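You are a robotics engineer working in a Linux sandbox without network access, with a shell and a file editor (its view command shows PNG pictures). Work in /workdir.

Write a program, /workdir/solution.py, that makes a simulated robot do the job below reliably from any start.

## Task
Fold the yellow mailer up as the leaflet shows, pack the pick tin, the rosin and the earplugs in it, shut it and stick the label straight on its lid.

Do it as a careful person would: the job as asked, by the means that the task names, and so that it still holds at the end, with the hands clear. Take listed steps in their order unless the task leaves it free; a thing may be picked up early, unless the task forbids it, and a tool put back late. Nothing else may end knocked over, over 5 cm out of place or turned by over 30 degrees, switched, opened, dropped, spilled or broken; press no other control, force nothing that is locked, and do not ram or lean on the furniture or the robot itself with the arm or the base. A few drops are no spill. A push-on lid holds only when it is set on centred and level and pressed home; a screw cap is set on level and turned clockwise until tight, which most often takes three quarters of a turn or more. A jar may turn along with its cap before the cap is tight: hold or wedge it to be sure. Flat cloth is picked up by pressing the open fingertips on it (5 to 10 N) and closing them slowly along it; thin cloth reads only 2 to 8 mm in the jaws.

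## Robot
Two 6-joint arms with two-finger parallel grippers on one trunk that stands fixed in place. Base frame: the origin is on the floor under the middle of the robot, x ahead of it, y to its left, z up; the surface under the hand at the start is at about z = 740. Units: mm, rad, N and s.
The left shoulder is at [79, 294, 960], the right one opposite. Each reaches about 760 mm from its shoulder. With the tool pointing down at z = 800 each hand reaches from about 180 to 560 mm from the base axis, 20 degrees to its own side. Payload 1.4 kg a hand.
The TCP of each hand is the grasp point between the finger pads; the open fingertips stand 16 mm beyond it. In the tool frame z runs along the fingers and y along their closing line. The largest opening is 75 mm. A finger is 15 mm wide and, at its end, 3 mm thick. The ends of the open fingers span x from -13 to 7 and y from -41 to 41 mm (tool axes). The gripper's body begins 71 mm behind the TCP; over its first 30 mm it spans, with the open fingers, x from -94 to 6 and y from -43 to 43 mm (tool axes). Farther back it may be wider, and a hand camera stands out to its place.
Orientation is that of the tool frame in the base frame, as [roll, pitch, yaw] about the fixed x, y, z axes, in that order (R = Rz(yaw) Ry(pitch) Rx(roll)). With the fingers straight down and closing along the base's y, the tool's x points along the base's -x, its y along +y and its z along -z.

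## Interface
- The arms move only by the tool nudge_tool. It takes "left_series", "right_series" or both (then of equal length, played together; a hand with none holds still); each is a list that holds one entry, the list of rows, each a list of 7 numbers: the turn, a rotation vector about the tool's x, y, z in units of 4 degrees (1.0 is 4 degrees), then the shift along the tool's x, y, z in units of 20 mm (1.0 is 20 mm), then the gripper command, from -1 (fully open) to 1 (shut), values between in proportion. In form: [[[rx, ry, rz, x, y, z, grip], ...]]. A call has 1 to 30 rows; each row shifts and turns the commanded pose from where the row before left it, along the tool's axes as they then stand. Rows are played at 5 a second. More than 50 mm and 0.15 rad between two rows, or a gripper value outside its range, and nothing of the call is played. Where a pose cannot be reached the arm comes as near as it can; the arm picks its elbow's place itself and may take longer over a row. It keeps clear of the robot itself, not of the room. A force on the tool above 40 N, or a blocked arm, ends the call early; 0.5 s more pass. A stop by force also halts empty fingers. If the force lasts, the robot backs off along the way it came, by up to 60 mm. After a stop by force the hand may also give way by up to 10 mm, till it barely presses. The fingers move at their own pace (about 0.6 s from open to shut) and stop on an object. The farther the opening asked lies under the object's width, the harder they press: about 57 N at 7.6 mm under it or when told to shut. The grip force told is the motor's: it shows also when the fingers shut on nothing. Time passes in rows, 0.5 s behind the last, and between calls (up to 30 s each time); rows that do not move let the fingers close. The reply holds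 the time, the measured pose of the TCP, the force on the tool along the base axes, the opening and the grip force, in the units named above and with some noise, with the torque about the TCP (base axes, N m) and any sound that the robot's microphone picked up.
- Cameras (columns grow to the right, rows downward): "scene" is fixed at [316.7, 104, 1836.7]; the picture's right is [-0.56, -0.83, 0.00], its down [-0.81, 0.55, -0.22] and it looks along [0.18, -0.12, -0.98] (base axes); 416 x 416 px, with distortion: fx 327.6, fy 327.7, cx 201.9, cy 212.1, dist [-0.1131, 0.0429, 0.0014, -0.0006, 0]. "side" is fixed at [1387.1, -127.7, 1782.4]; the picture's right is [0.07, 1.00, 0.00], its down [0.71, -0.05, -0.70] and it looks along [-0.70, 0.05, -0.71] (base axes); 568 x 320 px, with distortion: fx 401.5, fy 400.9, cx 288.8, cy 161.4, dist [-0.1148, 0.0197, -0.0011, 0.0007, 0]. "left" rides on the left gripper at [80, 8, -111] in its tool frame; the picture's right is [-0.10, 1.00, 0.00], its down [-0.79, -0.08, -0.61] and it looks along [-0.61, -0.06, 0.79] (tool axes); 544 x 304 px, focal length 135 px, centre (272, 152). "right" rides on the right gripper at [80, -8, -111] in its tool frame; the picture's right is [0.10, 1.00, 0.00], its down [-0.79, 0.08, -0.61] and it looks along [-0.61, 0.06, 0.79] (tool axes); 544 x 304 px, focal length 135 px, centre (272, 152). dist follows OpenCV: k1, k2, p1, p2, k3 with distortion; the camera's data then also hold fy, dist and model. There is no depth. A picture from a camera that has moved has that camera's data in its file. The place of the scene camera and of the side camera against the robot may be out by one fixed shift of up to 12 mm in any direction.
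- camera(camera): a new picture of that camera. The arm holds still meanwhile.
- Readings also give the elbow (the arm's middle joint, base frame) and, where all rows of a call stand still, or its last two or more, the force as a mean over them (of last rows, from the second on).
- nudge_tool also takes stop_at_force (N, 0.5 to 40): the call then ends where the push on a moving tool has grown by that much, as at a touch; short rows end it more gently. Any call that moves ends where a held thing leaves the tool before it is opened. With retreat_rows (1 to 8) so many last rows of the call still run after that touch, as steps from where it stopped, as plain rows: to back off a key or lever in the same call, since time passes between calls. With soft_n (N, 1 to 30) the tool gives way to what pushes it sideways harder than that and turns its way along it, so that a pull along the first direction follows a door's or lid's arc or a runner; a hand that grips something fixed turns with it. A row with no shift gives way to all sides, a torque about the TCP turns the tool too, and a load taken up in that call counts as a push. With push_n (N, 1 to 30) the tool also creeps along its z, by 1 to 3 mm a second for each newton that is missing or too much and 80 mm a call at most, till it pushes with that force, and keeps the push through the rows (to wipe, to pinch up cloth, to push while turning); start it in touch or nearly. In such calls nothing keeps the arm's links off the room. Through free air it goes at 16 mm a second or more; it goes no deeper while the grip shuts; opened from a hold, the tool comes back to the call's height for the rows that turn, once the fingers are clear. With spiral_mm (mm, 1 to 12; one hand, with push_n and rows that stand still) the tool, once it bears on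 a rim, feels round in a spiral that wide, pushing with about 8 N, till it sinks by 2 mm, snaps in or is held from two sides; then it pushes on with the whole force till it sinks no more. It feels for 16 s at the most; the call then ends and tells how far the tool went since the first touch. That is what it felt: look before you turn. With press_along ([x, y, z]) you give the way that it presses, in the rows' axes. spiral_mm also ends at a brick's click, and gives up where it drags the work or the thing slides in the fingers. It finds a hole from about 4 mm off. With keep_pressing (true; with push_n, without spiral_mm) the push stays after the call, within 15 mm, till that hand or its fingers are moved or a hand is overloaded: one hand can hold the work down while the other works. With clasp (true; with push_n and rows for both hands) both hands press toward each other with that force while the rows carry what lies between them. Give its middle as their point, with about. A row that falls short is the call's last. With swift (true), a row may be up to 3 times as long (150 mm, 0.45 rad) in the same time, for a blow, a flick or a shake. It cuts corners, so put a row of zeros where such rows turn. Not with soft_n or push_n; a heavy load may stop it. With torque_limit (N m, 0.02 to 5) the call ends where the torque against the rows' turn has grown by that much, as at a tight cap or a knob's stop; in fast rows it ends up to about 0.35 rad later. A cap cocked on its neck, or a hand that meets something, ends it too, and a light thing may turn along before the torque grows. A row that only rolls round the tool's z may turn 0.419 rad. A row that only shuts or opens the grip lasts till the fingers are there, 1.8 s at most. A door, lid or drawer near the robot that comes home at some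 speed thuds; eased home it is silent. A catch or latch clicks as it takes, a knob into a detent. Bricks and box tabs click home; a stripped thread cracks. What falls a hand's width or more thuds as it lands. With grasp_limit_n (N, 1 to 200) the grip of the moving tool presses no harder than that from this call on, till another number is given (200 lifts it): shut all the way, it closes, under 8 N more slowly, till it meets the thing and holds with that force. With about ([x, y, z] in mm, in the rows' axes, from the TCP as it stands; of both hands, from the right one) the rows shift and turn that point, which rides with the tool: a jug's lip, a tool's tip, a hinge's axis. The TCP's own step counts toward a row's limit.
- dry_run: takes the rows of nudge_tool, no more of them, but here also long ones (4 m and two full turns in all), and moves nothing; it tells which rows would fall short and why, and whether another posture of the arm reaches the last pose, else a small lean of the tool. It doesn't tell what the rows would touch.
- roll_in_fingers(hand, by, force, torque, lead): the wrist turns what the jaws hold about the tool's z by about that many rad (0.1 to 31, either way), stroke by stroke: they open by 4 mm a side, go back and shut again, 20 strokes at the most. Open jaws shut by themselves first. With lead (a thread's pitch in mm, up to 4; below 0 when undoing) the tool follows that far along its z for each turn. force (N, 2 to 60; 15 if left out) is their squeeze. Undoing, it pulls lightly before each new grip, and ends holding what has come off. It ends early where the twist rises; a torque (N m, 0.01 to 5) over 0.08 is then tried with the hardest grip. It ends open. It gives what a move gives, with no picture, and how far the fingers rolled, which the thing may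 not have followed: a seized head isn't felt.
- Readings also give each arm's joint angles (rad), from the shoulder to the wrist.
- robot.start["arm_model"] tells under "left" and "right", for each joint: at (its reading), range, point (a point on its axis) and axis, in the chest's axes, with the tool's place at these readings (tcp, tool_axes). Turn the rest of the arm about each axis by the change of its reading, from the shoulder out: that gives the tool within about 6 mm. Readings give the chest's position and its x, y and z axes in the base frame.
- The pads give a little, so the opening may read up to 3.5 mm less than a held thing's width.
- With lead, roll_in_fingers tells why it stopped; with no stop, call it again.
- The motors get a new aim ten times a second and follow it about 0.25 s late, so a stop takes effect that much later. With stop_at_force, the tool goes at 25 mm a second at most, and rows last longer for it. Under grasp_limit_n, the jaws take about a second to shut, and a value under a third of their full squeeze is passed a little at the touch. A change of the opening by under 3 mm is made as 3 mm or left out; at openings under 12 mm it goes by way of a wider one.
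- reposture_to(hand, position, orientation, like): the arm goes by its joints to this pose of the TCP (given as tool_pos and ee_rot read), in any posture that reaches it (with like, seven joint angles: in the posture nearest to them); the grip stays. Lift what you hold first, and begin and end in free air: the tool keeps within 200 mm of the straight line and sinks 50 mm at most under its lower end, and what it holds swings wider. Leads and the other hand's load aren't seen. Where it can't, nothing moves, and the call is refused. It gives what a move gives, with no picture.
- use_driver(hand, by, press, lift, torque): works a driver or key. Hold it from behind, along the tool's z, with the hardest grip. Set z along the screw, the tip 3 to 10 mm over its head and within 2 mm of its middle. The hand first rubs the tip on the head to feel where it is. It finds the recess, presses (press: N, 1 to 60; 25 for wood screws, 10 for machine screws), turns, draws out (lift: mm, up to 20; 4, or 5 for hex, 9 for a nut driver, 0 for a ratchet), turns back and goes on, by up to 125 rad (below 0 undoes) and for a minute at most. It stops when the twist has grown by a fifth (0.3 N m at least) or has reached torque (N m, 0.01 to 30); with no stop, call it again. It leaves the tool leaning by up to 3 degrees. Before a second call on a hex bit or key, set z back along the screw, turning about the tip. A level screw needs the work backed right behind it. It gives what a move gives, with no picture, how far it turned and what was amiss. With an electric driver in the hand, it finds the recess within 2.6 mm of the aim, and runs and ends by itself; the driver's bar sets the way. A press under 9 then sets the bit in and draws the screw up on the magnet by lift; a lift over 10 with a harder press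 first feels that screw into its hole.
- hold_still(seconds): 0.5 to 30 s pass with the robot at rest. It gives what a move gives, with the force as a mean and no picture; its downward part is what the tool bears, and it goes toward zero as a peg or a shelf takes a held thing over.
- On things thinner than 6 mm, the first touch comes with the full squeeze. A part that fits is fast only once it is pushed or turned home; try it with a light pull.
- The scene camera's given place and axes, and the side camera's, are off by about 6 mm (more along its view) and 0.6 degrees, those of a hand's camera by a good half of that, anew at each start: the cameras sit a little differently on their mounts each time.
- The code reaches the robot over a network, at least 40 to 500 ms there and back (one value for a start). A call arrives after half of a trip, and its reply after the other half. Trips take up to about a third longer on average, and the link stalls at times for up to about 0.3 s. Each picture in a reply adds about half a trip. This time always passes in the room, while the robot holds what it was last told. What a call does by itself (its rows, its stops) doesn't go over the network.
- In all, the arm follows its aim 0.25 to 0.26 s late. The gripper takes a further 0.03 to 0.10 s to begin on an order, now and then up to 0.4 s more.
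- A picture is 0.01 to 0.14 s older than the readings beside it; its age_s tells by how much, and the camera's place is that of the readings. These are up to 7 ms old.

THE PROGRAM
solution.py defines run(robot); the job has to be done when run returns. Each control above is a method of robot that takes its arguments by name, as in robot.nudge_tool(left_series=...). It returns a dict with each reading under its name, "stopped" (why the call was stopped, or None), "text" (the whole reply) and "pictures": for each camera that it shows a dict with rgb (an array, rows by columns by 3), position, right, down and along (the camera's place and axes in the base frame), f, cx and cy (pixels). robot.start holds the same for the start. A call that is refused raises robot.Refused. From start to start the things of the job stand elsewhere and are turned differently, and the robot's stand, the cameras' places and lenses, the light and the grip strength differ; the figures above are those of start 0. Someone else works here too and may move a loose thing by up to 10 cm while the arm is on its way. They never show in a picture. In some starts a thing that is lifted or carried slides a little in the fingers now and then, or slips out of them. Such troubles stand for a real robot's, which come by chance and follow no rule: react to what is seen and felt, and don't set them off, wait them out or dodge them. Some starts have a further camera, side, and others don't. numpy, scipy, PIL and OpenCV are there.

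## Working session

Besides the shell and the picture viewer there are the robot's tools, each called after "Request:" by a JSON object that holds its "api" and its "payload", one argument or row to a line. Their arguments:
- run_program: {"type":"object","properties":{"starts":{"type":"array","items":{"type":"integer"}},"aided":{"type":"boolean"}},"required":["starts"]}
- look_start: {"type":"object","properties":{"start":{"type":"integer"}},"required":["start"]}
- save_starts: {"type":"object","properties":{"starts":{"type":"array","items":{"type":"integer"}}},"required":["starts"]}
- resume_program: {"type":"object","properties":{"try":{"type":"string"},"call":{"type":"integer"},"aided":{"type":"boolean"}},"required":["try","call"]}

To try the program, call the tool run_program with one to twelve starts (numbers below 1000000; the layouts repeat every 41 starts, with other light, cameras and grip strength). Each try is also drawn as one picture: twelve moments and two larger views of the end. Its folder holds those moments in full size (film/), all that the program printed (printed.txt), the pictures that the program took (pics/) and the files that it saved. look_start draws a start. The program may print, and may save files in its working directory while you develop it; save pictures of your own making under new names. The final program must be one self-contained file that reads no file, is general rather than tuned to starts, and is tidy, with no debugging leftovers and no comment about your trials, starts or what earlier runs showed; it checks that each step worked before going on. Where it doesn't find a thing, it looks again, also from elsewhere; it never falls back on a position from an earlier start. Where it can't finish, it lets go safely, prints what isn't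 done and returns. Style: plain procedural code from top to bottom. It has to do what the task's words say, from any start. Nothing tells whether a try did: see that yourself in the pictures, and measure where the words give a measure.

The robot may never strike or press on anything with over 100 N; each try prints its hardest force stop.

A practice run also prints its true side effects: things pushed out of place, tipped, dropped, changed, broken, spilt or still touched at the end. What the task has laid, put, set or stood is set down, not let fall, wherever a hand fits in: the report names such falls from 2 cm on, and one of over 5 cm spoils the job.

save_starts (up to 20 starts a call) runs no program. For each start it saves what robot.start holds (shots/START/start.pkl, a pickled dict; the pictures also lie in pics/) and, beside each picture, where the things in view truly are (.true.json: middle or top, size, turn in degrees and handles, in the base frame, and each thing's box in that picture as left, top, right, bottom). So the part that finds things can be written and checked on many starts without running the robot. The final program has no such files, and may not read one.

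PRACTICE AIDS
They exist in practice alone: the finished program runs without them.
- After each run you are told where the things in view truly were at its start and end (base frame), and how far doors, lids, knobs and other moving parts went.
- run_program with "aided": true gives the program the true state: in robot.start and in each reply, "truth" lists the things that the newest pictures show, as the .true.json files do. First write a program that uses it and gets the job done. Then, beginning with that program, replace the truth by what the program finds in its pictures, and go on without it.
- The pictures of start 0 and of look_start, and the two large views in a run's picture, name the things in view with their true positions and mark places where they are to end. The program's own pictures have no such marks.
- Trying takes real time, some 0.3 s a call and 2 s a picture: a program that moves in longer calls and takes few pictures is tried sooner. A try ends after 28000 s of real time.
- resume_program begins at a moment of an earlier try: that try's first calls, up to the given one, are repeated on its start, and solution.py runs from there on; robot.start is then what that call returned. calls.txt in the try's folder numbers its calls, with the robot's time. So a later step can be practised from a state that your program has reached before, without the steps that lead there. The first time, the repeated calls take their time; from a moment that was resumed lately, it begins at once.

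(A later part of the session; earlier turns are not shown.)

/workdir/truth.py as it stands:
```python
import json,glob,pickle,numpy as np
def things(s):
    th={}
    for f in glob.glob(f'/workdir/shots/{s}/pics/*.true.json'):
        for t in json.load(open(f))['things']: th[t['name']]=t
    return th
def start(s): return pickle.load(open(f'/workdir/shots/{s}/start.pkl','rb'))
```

View /workdir/v/leaflet.png

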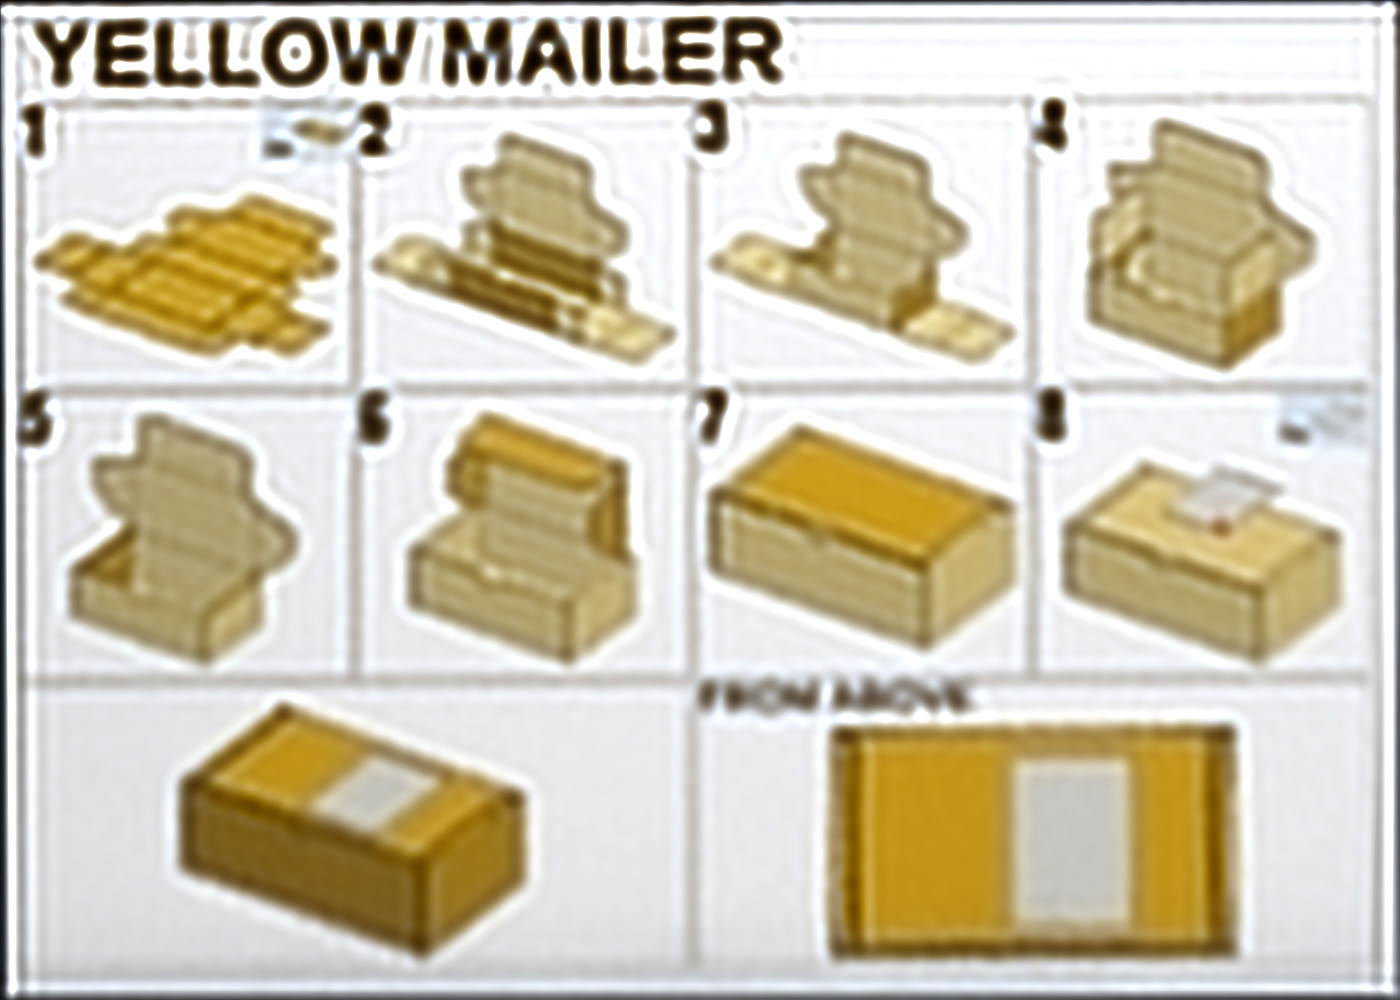

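```bash
cd /workdir
cat > kin.py <<'E'
import numpy as np, pickle
from scipy.spatial.transform import Rotation as Rot
IDX=[0,1,3,4,5,6]
def rotv(v): return Rot.from_rotvec(v).as_matrix()
def rvec(R): return Rot.from_matrix(R).as_rotvec()
def axrot(a,t):
    x,y,z=a; c,s=np.cos(t),np.sin(t); C=1-c
    return np.array([[c+x*x*C,x*y*C-z*s,x*z*C+y*s],[y*x*C+z*s,c+y*y*C,y*z*C-x*s],[z*x*C-y*s,z*y*C+x*s,c+z*z*C]])
def Rx(d): return axrot((1,0,0),np.radians(d))
def Ry(d): return axrot((0,1,0),np.radians(d))
def Rz(d): return axrot((0,0,1),np.radians(d))
DOWN=np.diag([-1.,1,-1])
class Arm:
    def __init__(s,m):
        s.q0=np.array(m['at'])[IDX]; s.lim=np.array(m['range'])[IDX]
        s.P=np.array(m['point'])[IDX]+[0,0,960]; A=np.array(m['axis'])[IDX]; s.A=A/np.linalg.norm(A,axis=1)[:,None]
        s.t=np.array(m['tcp'])+[0,0,960]; u,_,v=np.linalg.svd(np.array(m['tool_axes']).T); s.R=u@v
    def fk(s,q,full=False):
        R=np.eye(3);t=np.zeros(3);Ps=[];As=[]
        for i in range(6):
            Ps.append(R@s.P[i]+t);As.append(R@s.A[i])
            Q=axrot(s.A[i],q[i]-s.q0[i]); t=t+R@(s.P[i]-Q@s.P[i]); R=R@Q
        p=R@s.t+t; R=R@s.R
        if not full: return p,R
        Ps=np.array(Ps);As=np.array(As)
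        return p,R,np.vstack([np.cross(As,p-Ps).T,As.T]),Ps
    def ik(s,p,R,q=None,clip=True,n=60):
        q=s.q0.copy() if q is None else np.array(q,float)
        W=np.array([1,1,1,200,200,200.])
        for i in range(n):
            p1,R1,J,_=s.fk(q,True); e=np.r_[p-p1,rvec(R@R1.T)]*W
            if np.linalg.norm(e)<0.02: break
            J=J*W[:,None]; d=np.linalg.solve(J.T@J+25*np.eye(6),J.T@e); d*=min(1,0.4/np.abs(d).max()); q=q+d
            if clip: q=np.clip(q,s.lim[:,0],s.lim[:,1])
        return q,np.linalg.norm(e)
def arms(s=0):
    d=pickle.load(open(f'/workdir/shots/{s}/start.pkl','rb'))
    return {h:Arm(d['arm_model'][h]) for h in ('left','right')}
E
python3 - <<'E'
from kin import *
from truth import *
A=arms(0)
for s in range(0,40,6):
    d=start(s)
    for h in A:
        p,R=A[h].fk(np.array(d[h+'_joint angles'])[IDX]); R1=Rot.from_euler('xyz',d[h+'_ee_rot']).as_matrix()
        c=d['pictures'][h]; C=np.array([c['right'],c['down'],c['along']]).T
        print(s,h,np.round(p-d[h+'_tool_pos'],1),np.round(rvec(R@R1.T),4),np.round(R1.T@(c['position']-d[h+'_tool_pos']),1),np.round(rvec(R1.T@C),3),c['f'])
print(A['right'].fk(np.array([0.438, 1.11, 0.265, 1.532, 1.662, 0.431]))[0])
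a=A['left'];p,R,J,P=a.fk(np.zeros(6),True);print(np.round(P,1),np.round(J[3:].T,3),p,np.round(R,3))
a=A['right'];p,R,J,P=a.fk(np.zeros(6),True);print(np.round(P,1),np.round(J[3:].T,3),p,np.round(R,3))
E
```

```text
0 left [-0.3  0.4  0.2] [0.0006 0.0005 0.0015] [  79.4    8.4 -111.4] [-0.495 -0.548  1.601] 135.0
0 right [0.3 0.1 0.1] [ 0.0001  0.0006 -0.0007] [  80.6   -7.  -111.3] [-0.531 -0.484  1.415] 135.0
6 left [-0.1  0.2  0.2] [-0.0003 -0.0011  0.0006] [  81.5    8.8 -111.6] [-0.497 -0.547  1.601] 135.0
6 right [-0.4 -0.2 -0. ] [-0.      0.0009 -0.0007] [  80.9   -8.3 -111.1] [-0.533 -0.484  1.416] 135.0
12 left [ 0.1 -0.3 -0.1] [ 0.0001  0.0014 -0.0014] [  79.5    8.  -111.5] [-0.496 -0.547  1.604] 135.0
12 right [-0.8 -0.1 -0.4] [-0.0024  0.0017  0.0003] [  80.7   -7.3 -111.3] [-0.533 -0.485  1.417] 135.0
18 left [ 0.2  0.2 -0.1] [0.0006 0.0003 0.0006] [  79.9    8.8 -111.2] [-0.498 -0.548  1.601] 135.0
18 right [-0.3 -0.1 -0.3] [ 0.0016  0.0008 -0.0005] [  80.9   -7.5 -111. ] [-0.535 -0.485  1.416] 135.0
24 left [ 0.3 -0.2  0. ] [-0.0015 -0.003  -0.0004] [  81.6    7.8 -111.1] [-0.496 -0.55   1.601] 135.0
24 right [ 0.2 -0.2  0.1] [0.0014 0.0002 0.0004] [  80.1   -8.4 -111. ] [-0.533 -0.484  1.415] 135.0
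30 left [0.1 0.2 0.1] [ 0.0003 -0.0005  0.0007] [  79.3    8.3 -111.2] [-0.498 -0.549  1.602] 135.0
30 right [ 0.1 -0.   0.2] [-0.0007 -0.0001  0.0005] [  80.5   -7.  -111.2] [-0.535 -0.485  1.416] 135.0
36 left [-0.3  0.1 -0.4] [-0.0007  0.0018  0.0004] [  80.9    6.5 -111.3] [-0.498 -0.548  1.602] 135.0
36 right [-0.2 -0.1  0.1] [-0.0006 -0.0009 -0.0007] [  80.1   -8.  -111. ] [-0.536 -0.484  1.416] 135.0
[513.564252   -84.1149127  939.96640187]
[[  60.   300.   919.1]
 [  80.   299.9  960. ]
 [  80.   300.  1224. ]
 [  20.   300.  1469.1]
 [ -19.4  300.  1543. ]
 [  20.   264.7 1543. ]] [[ 0.  0. -1.]
 [-0.  1.  0.]
 [-0.  1.  0.]
 [-0.  1.  0.]
 [-1. -0.  0.]
 [ 0.  1.  0.]] [  64.04229301  133.71861667 1542.93970952] [[ 1.  0. -0.]
 [-0. -0. -1.]
 [-0.  1. -0.]]
[[  60.  -300.   919.1]
 [  80.  -299.9  960. ]
 [  80.  -300.  1224. ]
 [  19.9 -299.9 1469. ]
 [ -19.6 -299.9 1543. ]
 [  19.9 -264.7 1543. ]] [[ 0.  0.  1.]
 [ 0.  1.  0.]
 [ 0.  1. -0.]
 [ 0.  1. -0.]
 [ 1. -0. -0.]
 [ 0.  1. -0.]] [  63.92337541 -133.59643104 1543.09157521] [[ 1. -0.  0.]
 [-0. -0.  1.]
 [-0. -1. -0.]]
```

```bash
cd /workdir; cat > dev.py <<'E'
import numpy as np, pickle, os, time
from kin import *
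H=('left','right')
class Dev:
    """development harness: tracks commanded poses, logs every call"""
    def __init__(s,robot,resume=None):
        s.robot=robot; s.r=robot.start; s.log=[]; s.n=0; s.arm=arms(0)
        s.cmd={h:s.pose(h) for h in H}; s.grip={h:-1. for h in H}; s.v={}
        if resume:
            L=pickle.load(open(f'/workdir/runs/{resume[0]}/log.pkl','rb'))
            e=[x for x in L if x['n']==resume[1]][-1]
            s.cmd=dict(e['cmd']); s.grip=dict(e['grip']); s.n=resume[1]; s.r=e['r']; s.v=e.get('v',{}); s.log=[x for x in L if x['n']<=s.n]
        s.f=open('out.txt','w'); s.t0=time.time()
    def p(s,*a):
        print(*[np.round(x,1).tolist() if isinstance(x,(np.ndarray,float)) else x for x in a],file=s.f); s.f.flush()
    def pose(s,h,r=None):
        r=r or s.r
        return np.array(r[h+'_tool_pos']),Rot.from_euler('xyz',r[h+'_ee_rot']).as_matrix()
    def q(s,h): return np.array(s.r[h+'_joint angles'])[IDX]
    def F(s,h): return np.array(s.r.get(h+'_mean force',s.r[h+'_contact_force']))
    def rec(s,kind,r,**k):
        s.n+=1; s.log.append(dict(n=s.n,kind=kind,r=r,cmd=dict(s.cmd),grip=dict(s.grip),v=pickle.loads(pickle.dumps(s.v)),**k))
    def save(s): pickle.dump(s.log,open('log.pkl','wb'))
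    def pic(s,c):
        r=s.robot.camera(camera=c); s.rec('pic',r,cam=c,reading=s.r); s.last=r; return r['pictures'][c]
    def play(s,paths,grips={},**kw):
        """paths: hand -> list of (p,R) commanded poses, one per row"""
        n=max(len(v) for v in paths.values())
        for k in range(0,n,30):
            args={}
            for h,P in paths.items():
                P=P+[P[-1]]*(n-len(P)); rows=[]; p,R=s.cmd[h]
                g=grips.get(h,s.grip[h]); s.grip[h]=g
                for p1,R1 in P[k:k+30]:
                    rows.append([*map(float,np.degrees(rvec(R.T@R1))/4),*map(float,R.T@(p1-p)/20),float(g)]); p,R=p1,R1
                s.cmd[h]=(p,R); args[h+'_series']=[rows]
            s.r=s.robot.nudge_tool(**args,**kw); s.rec('move',s.r,kw=kw)
            odd=[l for l in s.r['text'].split('\n') if not l.startswith(('left_','right_','time','chest','left joints','right joints'))]
            if odd or s.r['stopped']: s.p('  !',s.n,s.r['stopped'],odd)
        return s.r
    def line(s,a,b,step=35,ast=0.13,n=1):
        (p0,R0),(p1,R1)=a,b; p1=np.array(p1,float); rv=rvec(R0.T@R1)
        n=int(max(n,np.ceil(np.linalg.norm(p1-p0)/step),np.ceil(np.linalg.norm(rv)/ast)))
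        return [(p0+(p1-p0)*t,R0@rotv(rv*t)) for t in np.arange(1,n+1)/n]
    def go(s,tg,grips={},step=35,still=0,**kw):
        P={}
        for h,t in tg.items():
            t=t if isinstance(t,list) else [t]; a=s.cmd[h]; P[h]=[]
            for b in t: P[h]+=s.line(a,b,step); a=P[h][-1]
        n=max(len(v) for v in P.values())
        P={h:v+[v[-1]]*(n-len(v)+still) for h,v in P.items()}
        return s.play(P,grips,**kw)
    def truth(s):
        return {t['name'].replace('yellow mailer ',''):t for t in s.log[-1]['r'].get('truth',{}).get('things',[])} if isinstance(s.log[-1]['r'].get('truth'),dict) else {t['name'].replace('yellow mailer ',''):t for t in s.log[-1]['r'].get('truth',[])}
    def angles(s):
        return {''.join(w[0] for w in k.split()):t['now'] for k,t in s.truth().items() if 'now' in t}
def tool(yaw=0,tilt=0,roll=0,spin=0):
    """tool pointing down, leaning its fingers toward azimuth yaw by tilt"""
    return Rz(yaw)@Rx(roll)@Ry(-tilt)@DOWN@Rz(spin)
E
cat > solution.py <<'E'
import sys; sys.path.insert(0,'/workdir')
from dev import *
def run(robot):
    d=Dev(robot)
    try:
        d.go({'left':((200,420,960),tool(20)),'right':((200,-420,960),tool(-20))})
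        d.pic('scene'); d.pic('side')
        rng=np.random.default_rng(0)
        for h,sg in (('left',1),('right',-1)):
            k=0
            while k<14:
                p=np.array([rng.uniform(300,560),sg*rng.uniform(-60,250),rng.uniform(790,900)])
                R=tool(rng.uniform(-70,30)*sg,rng.uniform(0,45),rng.uniform(-20,20),rng.uniform(-40,40))
                q,e=d.arm[h].ik(p,R,d.q(h))
                if e>0.1 or np.any(q<d.arm[h].lim[:,0]+0.1) or np.any(q>d.arm[h].lim[:,1]-0.1): continue
                k+=1
                d.go({h:(p,R)},still=2); d.pic(h)
                d.p(h,p,d.pose(h)[0]-p,d.F(h),time.time()-d.t0)
            d.go({h:((200,sg*420,960),tool(20*sg))})
        d.p(d.angles())
    finally: d.save()
E
```

```text
(no output)
```

Request:
{"api": "run_program", "payload": {
  "starts": [2],
  "aided": true
}}

```text
start 2: the program ran to its end; ended at 97 s after 61 calls; force stops 0; side effects: none; picture: runs/004_start2/film.png
truly, at the start (base frame, mm): yellow mailer middle [447.0, -15.0, 741.0], turned -90.0 degrees; pick tin middle [381.0, 338.0, 748.0], turned -90.0 degrees; yellow mailer inside top [451.0, -15.0, 743.0], turned -90.0 degrees; rosin middle [581.0, 301.0, 748.0], turned -140.0 degrees; earplugs middle [485.0, 328.0, 748.0], turned -77.0 degrees; label middle [425.0, -364.0, 815.0], turned -97.0 degrees; yellow mailer left front ear middle [352.0, 111.0, 741.0], turned to -0.0 degrees (shut 90.0, open 0.0); yellow mailer left inner wall middle [446.0, 205.0, 741.0], turned to 0.0 degrees (shut 90.0, open 0.0); yellow mailer left wall top middle [446.0, 166.0, 741.0], turned to 0.0 degrees (shut 90.0, open 0.0); yellow mailer left outer wall middle [446.0, 125.0, 741.0], turned to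 -0.0 degrees (shut 90.0, open 0.0); yellow mailer right front ear middle [353.0, -142.0, 741.0], turned to -0.0 degrees (shut 90.0, open 0.0); yellow mailer front wall middle [351.0, -16.0, 741.0], turned to 0.0 degrees (shut 90.0, open 0.0); yellow mailer left back ear middle [541.0, 112.0, 741.0], turned to 0.0 degrees (shut 90.0, open 0.0); yellow mailer right outer wall middle [448.0, -156.0, 741.0], turned to -0.0 degrees (shut 90.0, open 0.0); yellow mailer right wall top middle [448.0, -196.0, 741.0], turned to 0.0 degrees (shut 90.0, open 0.0); yellow mailer right inner wall middle [448.0, -236.0, 741.0], turned to 0.0 degrees (shut 90.0, open 0.0)
truly, at the end (base frame, mm): yellow mailer middle [447.0, -15.0, 741.0], turned -90.0 degrees; pick tin middle [381.0, 338.0, 748.0], turned -90.0 degrees; yellow mailer inside top [451.0, -15.0, 743.0], turned -90.0 degrees; rosin middle [581.0, 301.0, 748.0], turned -140.0 degrees; earplugs middle [485.0, 328.0, 748.0], turned -77.0 degrees; label middle [425.0, -364.0, 815.0], turned -97.0 degrees; label feeder middle [463.0, -368.0, 777.0], turned -97.0 degrees; yellow mailer right inner wall middle [448.0, -236.0, 741.0], turned to 0.0 degrees (shut 90.0, open 0.0); yellow mailer right front ear middle [353.0, -142.0, 741.0], turned to -0.0 degrees (shut 90.0, open 0.0); yellow mailer left inner wall middle [446.0, 205.0, 741.0], turned to 0.0 degrees (shut 90.0, open 0.0); yellow mailer right wall top middle [448.0, -196.0, 741.0], turned to 0.0 degrees (shut 90.0, open 0.0); yellow mailer left front ear middle [352.0, 111.0, 741.0], turned to -0.0 degrees (shut 90.0, open 0.0); yellow mailer left wall top middle [446.0, 166.0, 741.0], turned to 0.0 degrees (shut 90.0, open 0.0); yellow mailer right outer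 wall middle [448.0, -156.0, 741.0], turned to -0.0 degrees (shut 90.0, open 0.0); yellow mailer left outer wall middle [446.0, 125.0, 741.0], turned to -0.0 degrees (shut 90.0, open 0.0)
truly, parts that move: yellow mailer left front ear turns from 90 (shut) to 0 (open) degrees: -0 at the start, -0 to -0 on the way, -0 at the end; yellow mailer left inner wall turns from 90 (shut) to 0 (open) degrees: 0 at the start, 0 to 0 on the way, 0 at the end; yellow mailer left wall top turns from 90 (shut) to 0 (open) degrees: 0 at the start, 0 to 0 on the way, 0 at the end; yellow mailer left outer wall turns from 90 (shut) to 0 (open) degrees: -0 at the start, -0 to -0 on the way, -0 at the end; yellow mailer right front ear turns from 90 (shut) to 0 (open) degrees: -0 at the start, -0 to -0 on the way, -0 at the end; yellow mailer front wall turns from 90 (shut) to 0 (open) degrees: 0 at the start, 0 to 0 on the way, 0 at the end; yellow mailer left back ear turns from 90 (shut) to 0 (open) degrees: 0 at the start, 0 to 0 on the way, 0 at the end; yellow mailer right outer wall turns from 90 (shut) to 0 (open) degrees: -0 at the start, -0 to -0 on the way, -0 at the end
```

```bash
cd /workdir; cat runs/004_start2/out.txt; python3 - <<'E'
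import pickle
from PIL import Image
L=pickle.load(open('runs/004_start2/log.pkl','rb'))
P=[e for e in L if e['kind']=='pic' and e['cam'] in('left','right')]
W=Image.new('RGB',(544*3,304*4))
for i,k in enumerate([0,1,2,3,4,5,14,15,16,17,18,19]):
    W.paste(Image.fromarray(P[k]['r']['pictures'][P[k]['cam']]['rgb']),(544*(i%3),304*(i//3)))
W.save('v/m.png')
print(type(L[-1]['r']['truth']),[t['name'] for t in L[-1]['r']['truth']])
E
```

```text
left [465.6, 23.6, 794.5] [1.1, 3.6, 1.7] [-2.2, 1.6, 0.7] 6.0
left [489.7, -5.5, 884.9] [-0.8, -1.4, 4.5] [-4.8, 2.6, -0.9] 9.4
left [332.3, 147.9, 861.2] [0.3, -0.2, -2.2] [1.6, -1.3, -0.5] 12.0
left [478.2, 141.6, 865.7] [-0.1, 0.4, 4.2] [-1.3, 0.8, -0.2] 14.1
left [380.7, 90.6, 887.8] [0.1, 0.7, -2.4] [2.6, -1.2, 0.2] 16.7
left [454.5, 44.8, 833.1] [-1.3, 0.2, 4.4] [-3.2, 1.7, -0.2] 18.5
left [516.5, 184.0, 816.3] [0.6, 1.6, 2.7] [-3.3, 0.5, -0.2] 20.4
left [417.1, 186.9, 815.4] [1.5, 1.5, -4.8] [2.4, -0.2, -0.3] 23.1
left [450.9, 32.6, 863.9] [-0.2, 1.0, -6.3] [2.4, -0.7, -0.8] 25.1
left [463.6, 227.4, 838.4] [-2.0, -1.9, 3.1] [-3.2, 1.2, -0.0] 27.4
left [558.7, 234.2, 840.6] [-0.4, -1.6, 3.5] [-3.5, 0.5, 0.1] 29.3
left [407.8, 167.7, 868.2] [0.9, 1.1, -4.5] [3.0, -1.0, 0.1] 31.3
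left [531.4, 194.9, 842.8] [0.4, -1.2, 0.5] [1.5, -0.2, 0.4] 33.4
left [440.1, 77.3, 892.4] [-1.8, 5.3, -8.5] [-0.0, 0.0, -1.1] 35.4
right [487.0, 55.0, 873.4] [-2.5, -3.3, 1.8] [-1.5, -1.9, -0.1] 41.0
right [317.3, -46.7, 837.3] [4.4, -2.6, -5.7] [1.3, 1.8, -0.6] 43.0
right [530.9, -10.0, 803.7] [0.7, -0.8, 5.3] [-4.1, -2.2, 0.0] 45.3
right [445.7, -29.4, 835.4] [-2.4, -2.2, -6.7] [2.4, 1.1, -0.6] 47.2
right [443.7, -124.1, 883.3] [0.2, -0.1, 1.4] [-3.0, -0.6, -0.4] 50.2
right [513.9, -68.8, 881.3] [-2.1, -2.8, 2.1] [-2.8, -1.9, -0.4] 52.1
right [371.2, -157.8, 893.8] [0.4, 0.3, -2.6] [0.8, 1.3, 0.4] 54.1
right [411.7, -91.5, 897.4] [-1.0, 0.6, 2.0] [-2.2, -1.3, -0.5] 57.2
right [511.2, -147.0, 895.4] [-1.2, 0.7, -4.0] [2.2, 0.7, 0.4] 59.2
right [336.7, -147.7, 868.6] [4.9, -0.5, -0.8] [1.1, 0.3, 0.3] 61.6
right [450.4, -0.2, 847.9] [-0.1, -2.0, 4.2] [-3.6, -2.2, -0.2] 63.8
right [301.7, -179.5, 897.6] [0.5, 0.3, -1.6] [1.7, 0.4, 0.2] 66.1
right [350.7, -119.1, 856.2] [-1.9, -0.8, -0.0] [-1.9, -0.5, -0.1] 68.4
right [346.1, -60.3, 796.9] [-3.2, -3.1, 1.9] [-1.4, -1.2, 0.1] 69.9
{'riw': 0.0, 'rfe': -0.0, 'liw': 0.0, 'rwt': 0.0, 'lfe': -0.0, 'lwt': 0.0, 'row': -0.0, 'low': -0.0}
<class 'list'> ['yellow mailer', 'pick tin', 'yellow mailer inside', 'rosin', 'earplugs', 'label', 'label feeder', 'yellow mailer right inner wall', 'yellow mailer right front ear', 'yellow mailer left inner wall', 'yellow mailer right wall top', 'yellow mailer left front ear', 'yellow mailer left wall top', 'yellow mailer right outer wall', 'yellow mailer left outer wall']
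```

View /workdir/v/m.png

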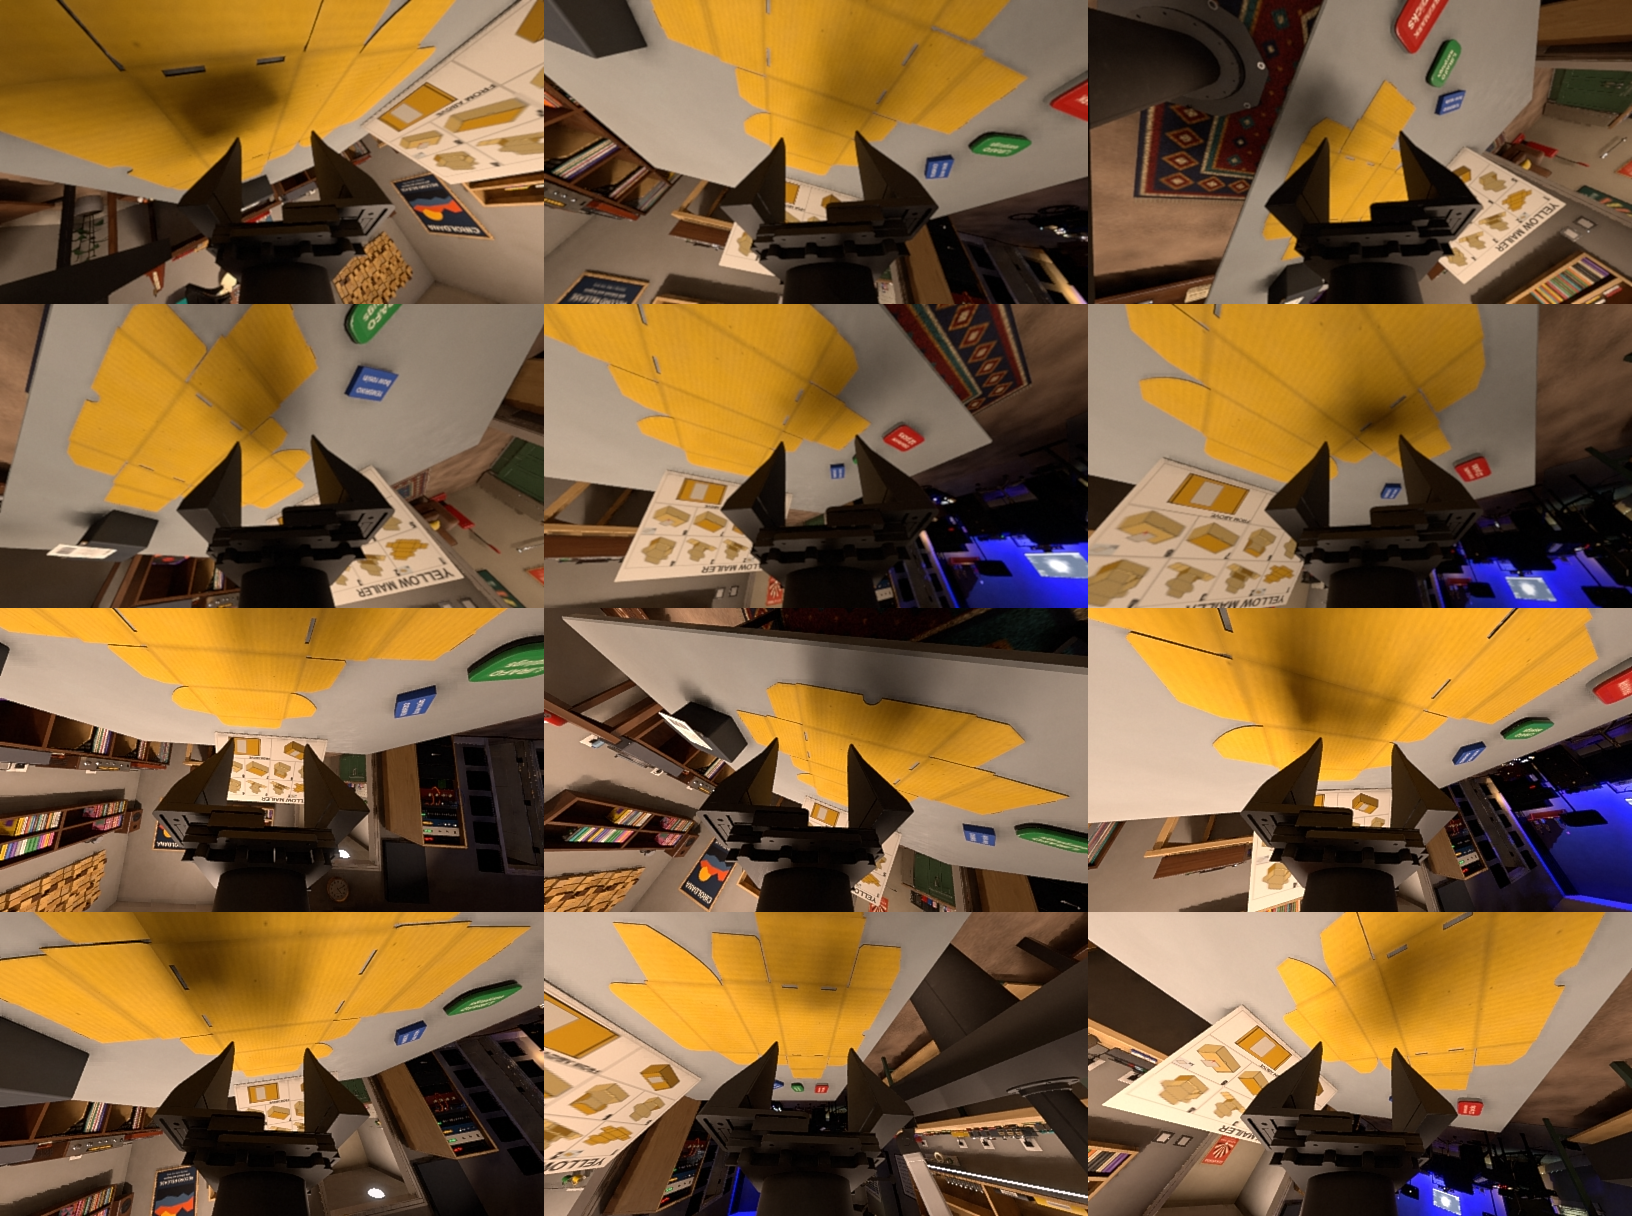

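```bash
cd /workdir; cat > cam.py <<'E'
import numpy as np,cv2
from kin import *
def camR(p): 
    u,_,v=np.linalg.svd(np.array([p['right'],p['down'],p['along']]).T); return u@v
def project(p,X,pose=None):
    c,R=pose if pose else (np.array(p['position']),camR(p))
    Y=(np.asarray(X,float)-c)@R; z=np.maximum(Y[...,2],1e-3); x=Y[...,0]/z; y=Y[...,1]/z
    if 'dist' in p:
        k1,k2,p1,p2,k3=p['dist']; r=np.minimum(x*x+y*y,1.5); f=1+k1*r+k2*r*r
        x,y=x*f+2*p1*x*y+p2*(r+2*x*x),y*f+p1*(r+2*y*y)+2*p2*x*y
    return np.stack([p['f']*x+p['cx'],p.get('fy',p['f'])*y+p['cy']],-1)
def rectify(p,c,yaw,z,xr,yr,s=2,pose=None):
    X,Y=np.meshgrid(np.arange(xr[1],xr[0],-1/s),np.arange(yr[1],yr[0],-1/s),indexing='ij')
    W=np.stack([X,Y,0*X],-1)@Rz(yaw).T+[c[0],c[1],z]
    uv=project(p,W,pose).astype('f4')
    return cv2.remap(p['rgb'],uv[...,0],uv[...,1],cv2.INTER_CUBIC)
E
python3 - <<'E'
from cam import *
from truth import *
from scipy.ndimage import gaussian_filter as G
import pickle
L=pickle.load(open('runs/004_start2/log.pkl','rb'))
p=[e for e in L if e['kind']=='pic'][0]['r']['pictures']['scene']
xr,yr=(-160,340),(-280,280)
ref=rectify(p,(447,-15),0,743,xr,yr)
def yel(a):
    a=a.astype('f4'); return np.clip((a[...,0]-a[...,2])/(a[...,0]+20),0,1)
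ims=[];Ms=[]
for s in range(40):
    m=things(s)['yellow mailer']
    for c in ('scene','side'):
        w=rectify(start(s)['pictures'][c],m['centre'],m['yaw']+90,743,xr,yr)
        M=np.eye(2,3,dtype='f4')
        try: cc,M=cv2.findTransformECC(G(yel(ref),6),G(yel(w),6),M,cv2.MOTION_AFFINE,(3,40,1e-5),None,5)
        except: continue
        if cc<0.93: continue
        M=np.r_[M,[[0,0,1]]].astype('f4')
        try: cc,M=cv2.findTransformECC(yel(ref),yel(w),M,cv2.MOTION_HOMOGRAPHY,(3,30,1e-5),None,5)
        except: continue
        ims.append(cv2.warpPerspective(w,M,w.shape[1::-1],flags=cv2.INTER_CUBIC+cv2.WARP_INVERSE_MAP)); Ms.append(M)
print(len(ims))
M=np.median(Ms,0); print(M)
a=np.median(ims,0).astype('u1'); a=cv2.warpPerspective(a,M,a.shape[1::-1],flags=cv2.INTER_CUBIC)
a=np.clip(a*1.3,0,255).astype('u1')
np.save('v/blank.npy',a)
for x in range(-150,340,50):
    cv2.line(a,(0,(340-x)*2),(1120,(340-x)*2),(0,0,255),1); cv2.putText(a,str(x),(0,(340-x)*2),0,.5,(255,255,255))
for y in range(-250,280,50):
    cv2.line(a,((280-y)*2,0),((280-y)*2,1000),(0,0,255),1); cv2.putText(a,str(y),((280-y)*2,12),0,.5,(255,255,255))
cv2.imwrite('v/m.png',a[...,::-1])
E
```

```text
43
[[ 1.0053089e+00 -1.9032225e-02  1.9558308e+01]
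 [ 8.1215723e-04  1.0069236e+00  6.9710129e-01]
 [-9.8250239e-06 -5.9635136e-06  1.0000000e+00]]
```

View /workdir/v/m.png

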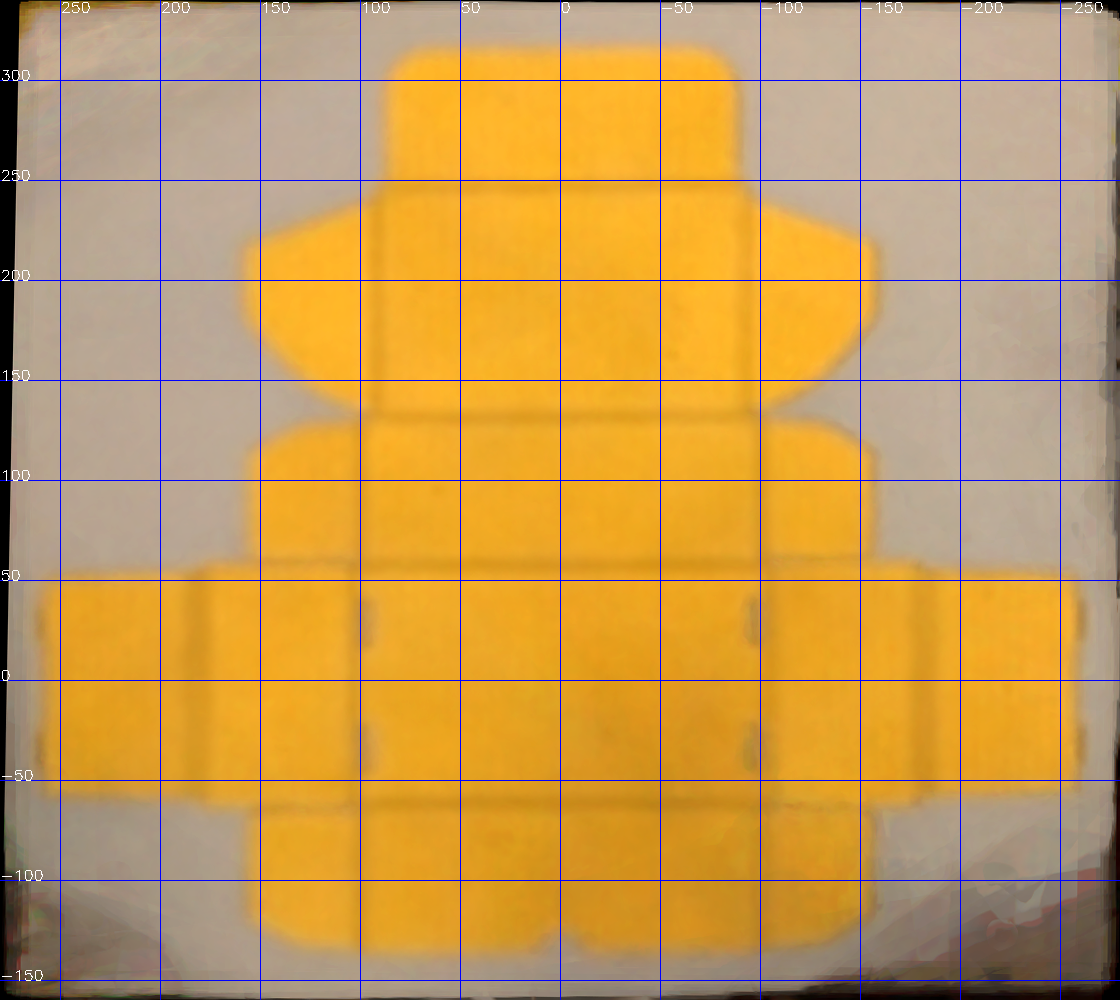

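```bash
cd /workdir; cat > fit0.py <<'E'
from cam import *
from scipy.ndimage import map_coordinates as mc, gaussian_filter as G
HALF=[(-133,11),(-133,100),(-131,125),(-125,142),(-114,155.5),(-61,155.5),(-60,177),(-55,184),(-55,257),(55,257),(55,184),(60,177),(61,155.5),(114,155.5),(125,142),(131,125),(132,100),(135,95),(150,125),(175,153),(185,157),(218,157),(240,95),(248,88),(300,87),(314,70),(314,0)]
def samples(poly,step=6):
    P=[];N=[]
    for sg in (1,-1):
        for a,b in zip(poly[:-1],poly[1:]):
            a=np.array(a,float);b=np.array(b,float);l=np.linalg.norm(b-a)
            if l<12: continue
            n=max(1,int(l/step)); t=(b-a)/l
            for u in (np.arange(n)+.5)/n:
                P.append((a+(b-a)*u)*[1,sg]);N.append(np.array([-t[1],t[0]])*[1,sg])
    return np.c_[P,np.zeros(len(P))],np.c_[N,np.zeros(len(N))]
def yel(a):
    a=a.astype('f4'); return np.clip((a[...,1]*.5+a[...,0]*.5-a[...,2])/(a[...,0]*.5+a[...,1]*.5+15),0,1)
def fit(p,P,N,pose,ranges=(25,14,8,4,3,2.5)):
    Y=yel(p['rgb']); c,R=pose; V=p['rgb'][...,0].astype('f4')
    for rg in ranges:
        u=project(p,P,(c,R)); T=np.cross(N,[0,0,1]); t=project(p,P+T*.5,(c,R))-u; n=project(p,P+N*.5,(c,R))-u
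        t/=np.linalg.norm(t,axis=1)[:,None]+1e-9; n-=t*(n*t).sum(1)[:,None]; n/=np.linalg.norm(n,axis=1)[:,None]+1e-9
        s=np.arange(-rg-2,rg+2.01,.5); S=u[:,None]+n[:,None]*s[None,:,None]
        v=mc(Y,[S[...,1],S[...,0]],order=1,cval=np.nan); b=mc(V,[S[...,1],S[...,0]],order=1,cval=0)
        g=(v[:,:-8]-v[:,8:])*(v[:,:-8]>.55)*(b[:,8:]>70)*(b[:,:-8]>70); g=np.nan_to_num(g)
        g2=np.nan_to_num(v[:,3:-5]-v[:,5:-3])*(g>.25)
        k=g2.argmax(1); ok=(g2.max(1)>.1)&((P-c)@R[:,2]>20)
        w=np.clip(g2,0,None)**2*(np.abs(np.arange(g2.shape[1])-k[:,None])<=2); off=(w*s[4:-4]).sum(1)/(w.sum(1)+1e-9)
        tg=(u+n*off[:,None])[ok]; nn=n[ok]; Q=P[ok]
        if ok.sum()<10: return None
        for it in range(5):
            f=lambda x:((project(p,Q,(c+x[:3],rotv(x[3:]/200)@R))-tg)*nn).sum(1)
            r=f(np.zeros(6)); J=np.array([f(e*.1)-r for e in np.eye(6)]).T/.1
            w=1/(1+(r/(rg/5))**2)
            x=-np.linalg.solve(J.T@(J*w[:,None])+1e-3*np.eye(6),J.T@(w*r)); c=c+x[:3];R=rotv(x[3:]/200)@R
    cov=np.linalg.inv(J.T@(J*w[:,None])+1e-3*np.eye(6))
    return (c,R),ok.sum(),np.median(np.abs(r)),np.sqrt(np.diag(cov))*.5
E
python3 - <<'E'
from fit0 import *
import pickle
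L=pickle.load(open('runs/004_start2/log.pkl','rb'))
P,N=samples(HALF); P+=[447,-15,743]
acc=0;ws=0
for e in L:
    if e['kind']!='pic' or e['cam'] not in('left','right'): continue
    h=e['cam'];p=e['r']['pictures'][h]; c0,R0=np.array(p['position']),camR(p)
    o=fit(p,P,N,(c0,R0))
    if not o: print('fail');continue
    (c,R),n,res,sd=o
    t=np.array(e['reading'][h+'_tool_pos']); t1=c+R@R0.T@(t-c0)
    print(h,t,n,round(res,2),'dtcp',np.round(t1-t,1),'drot',np.round(np.degrees(rvec(R@R0.T)),1),np.round(sd[:3],1))
    if n<60 or res>.6: continue
    xr,yr=(-150,330),(-270,270)
    a=rectify(p,(447,-15),0,743,xr,yr,3,(c,R)).astype('f4')
    X,Y=np.meshgrid(np.arange(xr[1],xr[0],-1/3),np.arange(yr[1],yr[0],-1/3),indexing='ij')
    W=np.stack([X+447,Y-15,0*X+743],-1); d=(W-c)@R
    w=(np.clip(d[...,2],1,None)/100)**-6*(d[...,2]>20)*(cv2.erode(G(a[...,0],4),np.ones((25,25)))>70)*((c[2]-743)/np.linalg.norm(d,axis=2))**4
    acc=acc+a*w[...,None];ws=ws+w
acc=acc+acc[:,::-1];ws=ws+ws[:,::-1]
a=np.clip(acc/(ws[...,None]+1e-12),0,255).astype('u1')[:,:810+60].copy()
for x in range(-150,340,50): cv2.putText(a,str(x),(0,(330-x)*3),0,.5,(0,0,0))
for y in range(0,280,50): cv2.putText(a,str(y),((270-y)*3,12),0,.5,(0,0,0))
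for x in range(-150,340,10):
    for y in range(0,280,10): cv2.circle(a,((270-y)*3,(330-x)*3),1+(x%50==0 and y%50==0),(0,0,255),-1)
cv2.imwrite('v/m.png',a[...,::-1])
E
```

```text
left [466.7  27.2 796.2] 148 0.06 dtcp [-0.1 -3.  -4.2] drot [0.2 0.7 0.1] [0.4 0.6 0.2]
left [488.9  -6.9 889.4] 167 0.25 dtcp [ 2.9  0.1 -3.2] drot [ 1.   0.6 -0.2] [0.4 0.7 0.3]
left [332.6 147.7 859. ] 122 0.24 dtcp [ 2.1  0.1 -2.9] drot [ 0.4  0.2 -0.1] [0.8 0.7 1. ]
left [478.1 142.  869.9] 232 0.2 dtcp [ 0.9 -3.9 -2. ] drot [ 0.5  0.4 -0.4] [0.3 0.3 0.3]
left [380.8  91.3 885.4] 162 0.22 dtcp [ 5.4  4.3 -1.3] drot [ 0.8  0.8 -0. ] [0.3 0.9 0.5]
left [453.2  45.  837.5] 160 0.3 dtcp [ 4.5  1.3 -1.6] drot [ 1.2  1.  -0. ] [0.3 0.7 0.2]
left [517.1 185.6 819. ] 134 0.38 dtcp [ 5.4  1.5 -3.1] drot [ 0.5  1.1 -0.2] [0.5 0.4 0.3]
left [418.6 188.4 810.6] 180 0.24 dtcp [ 2.3 -2.   0.5] drot [0.7 0.3 0.2] [0.3 0.2 0.4]
left [450.7  33.6 857.6] 170 0.17 dtcp [ 2.3 -0.7 -1.4] drot [0.7 0.6 0.4] [0.5 0.7 0.4]
left [461.6 225.5 841.5] 155 0.27 dtcp [ 4.2 -2.6 -0.2] drot [ 0.4  0.7 -0.1] [0.3 0.4 0.6]
left [558.3 232.6 844.1] 105 0.15 dtcp [ 0.6 -4.2  1.7] drot [ 0.8  0.3 -0. ] [0.5 0.4 1. ]
left [408.7 168.8 863.7] 244 0.23 dtcp [ 3.7 -0.8 -1.4] drot [ 0.7  0.1 -0. ] [0.3 0.4 0.4]
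left [531.8 193.7 843.3] 186 0.23 dtcp [ 0.6 -4.9 -0.9] drot [0.3 0.6 0. ] [0.4 0.3 0.7]
left [438.3  82.6 883.9] 204 0.16 dtcp [ 1.  -1.2 -0.7] drot [0.7 0.5 0.3] [0.5 0.7 0.5]
right [484.5  51.7 875.2] 167 0.22 dtcp [ 6.2 -1.5  0.3] drot [-1.5 -0.2 -1.6] [0.3 1.  0.4]
right [321.7 -49.3 831.6] 212 0.22 dtcp [11.  -1.1  0.8] drot [-1.8 -1.2 -0.6] [0.2 0.6 0.3]
right [531.6 -10.8 809. ] 145 0.32 dtcp [ 4.   1.4 -2.3] drot [-1.7  0.6 -1.2] [0.4 0.7 0.4]
right [443.3 -31.6 828.7] 179 0.3 dtcp [ 6.7 -3.  -2. ] drot [-1.6  0.2 -1.5] [0.2 0.5 0.2]
right [ 443.9 -124.2  884.7] 218 0.19 dtcp [-3.8  2.   0.3] drot [-2.   1.4 -0.6] [0.4 0.2 0.3]
right [511.8 -71.6 883.4] 175 0.14 dtcp [ 1.6 -0.2 -2.6] drot [-1.2  0.9 -1.1] [0.5 0.4 0.3]
right [ 371.6 -157.5  891.2] 215 0.08 dtcp [-1.5  2.5 -2.8] drot [-1.   1.2 -1.3] [0.4 0.3 0.6]
right [410.7 -90.9 899.4] 176 0.21 dtcp [ 6.2 -3.1  0.9] drot [-2.2 -0.1 -0.6] [0.4 0.9 0.4]
right [ 510.  -146.3  891.4] 152 0.3 dtcp [ 3.5  0.9 -1.1] drot [-1.2  0.7 -1.3] [0.4 0.9 0.7]
right [ 341.6 -148.2  867.8] 199 0.27 dtcp [0.8 0.7 1.4] drot [-2.   1.  -1.1] [0.4 0.4 0.5]
right [450.3  -2.2 852.1] 149 0.4 dtcp [ 4.3  0.3 -2. ] drot [-2.4  0.2 -1.3] [0.5 0.9 0.3]
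right [ 302.2 -179.2  896. ] 235 0.24 dtcp [ 7.  -2.3 -0.4] drot [-1.7 -0.2 -0.9] [0.4 0.7 0.6]
right [ 348.8 -119.9  856.2] 158 0.12 dtcp [ 6.3 -5.2 -1. ] drot [-2.3  0.2 -0.6] [0.3 0.8 0.4]
right [342.9 -63.4 798.8] 167 0.18 dtcp [ 8.3 -5.  -0.7] drot [-2.4 -0.3 -1. ] [0.1 0.6 0.3]
```

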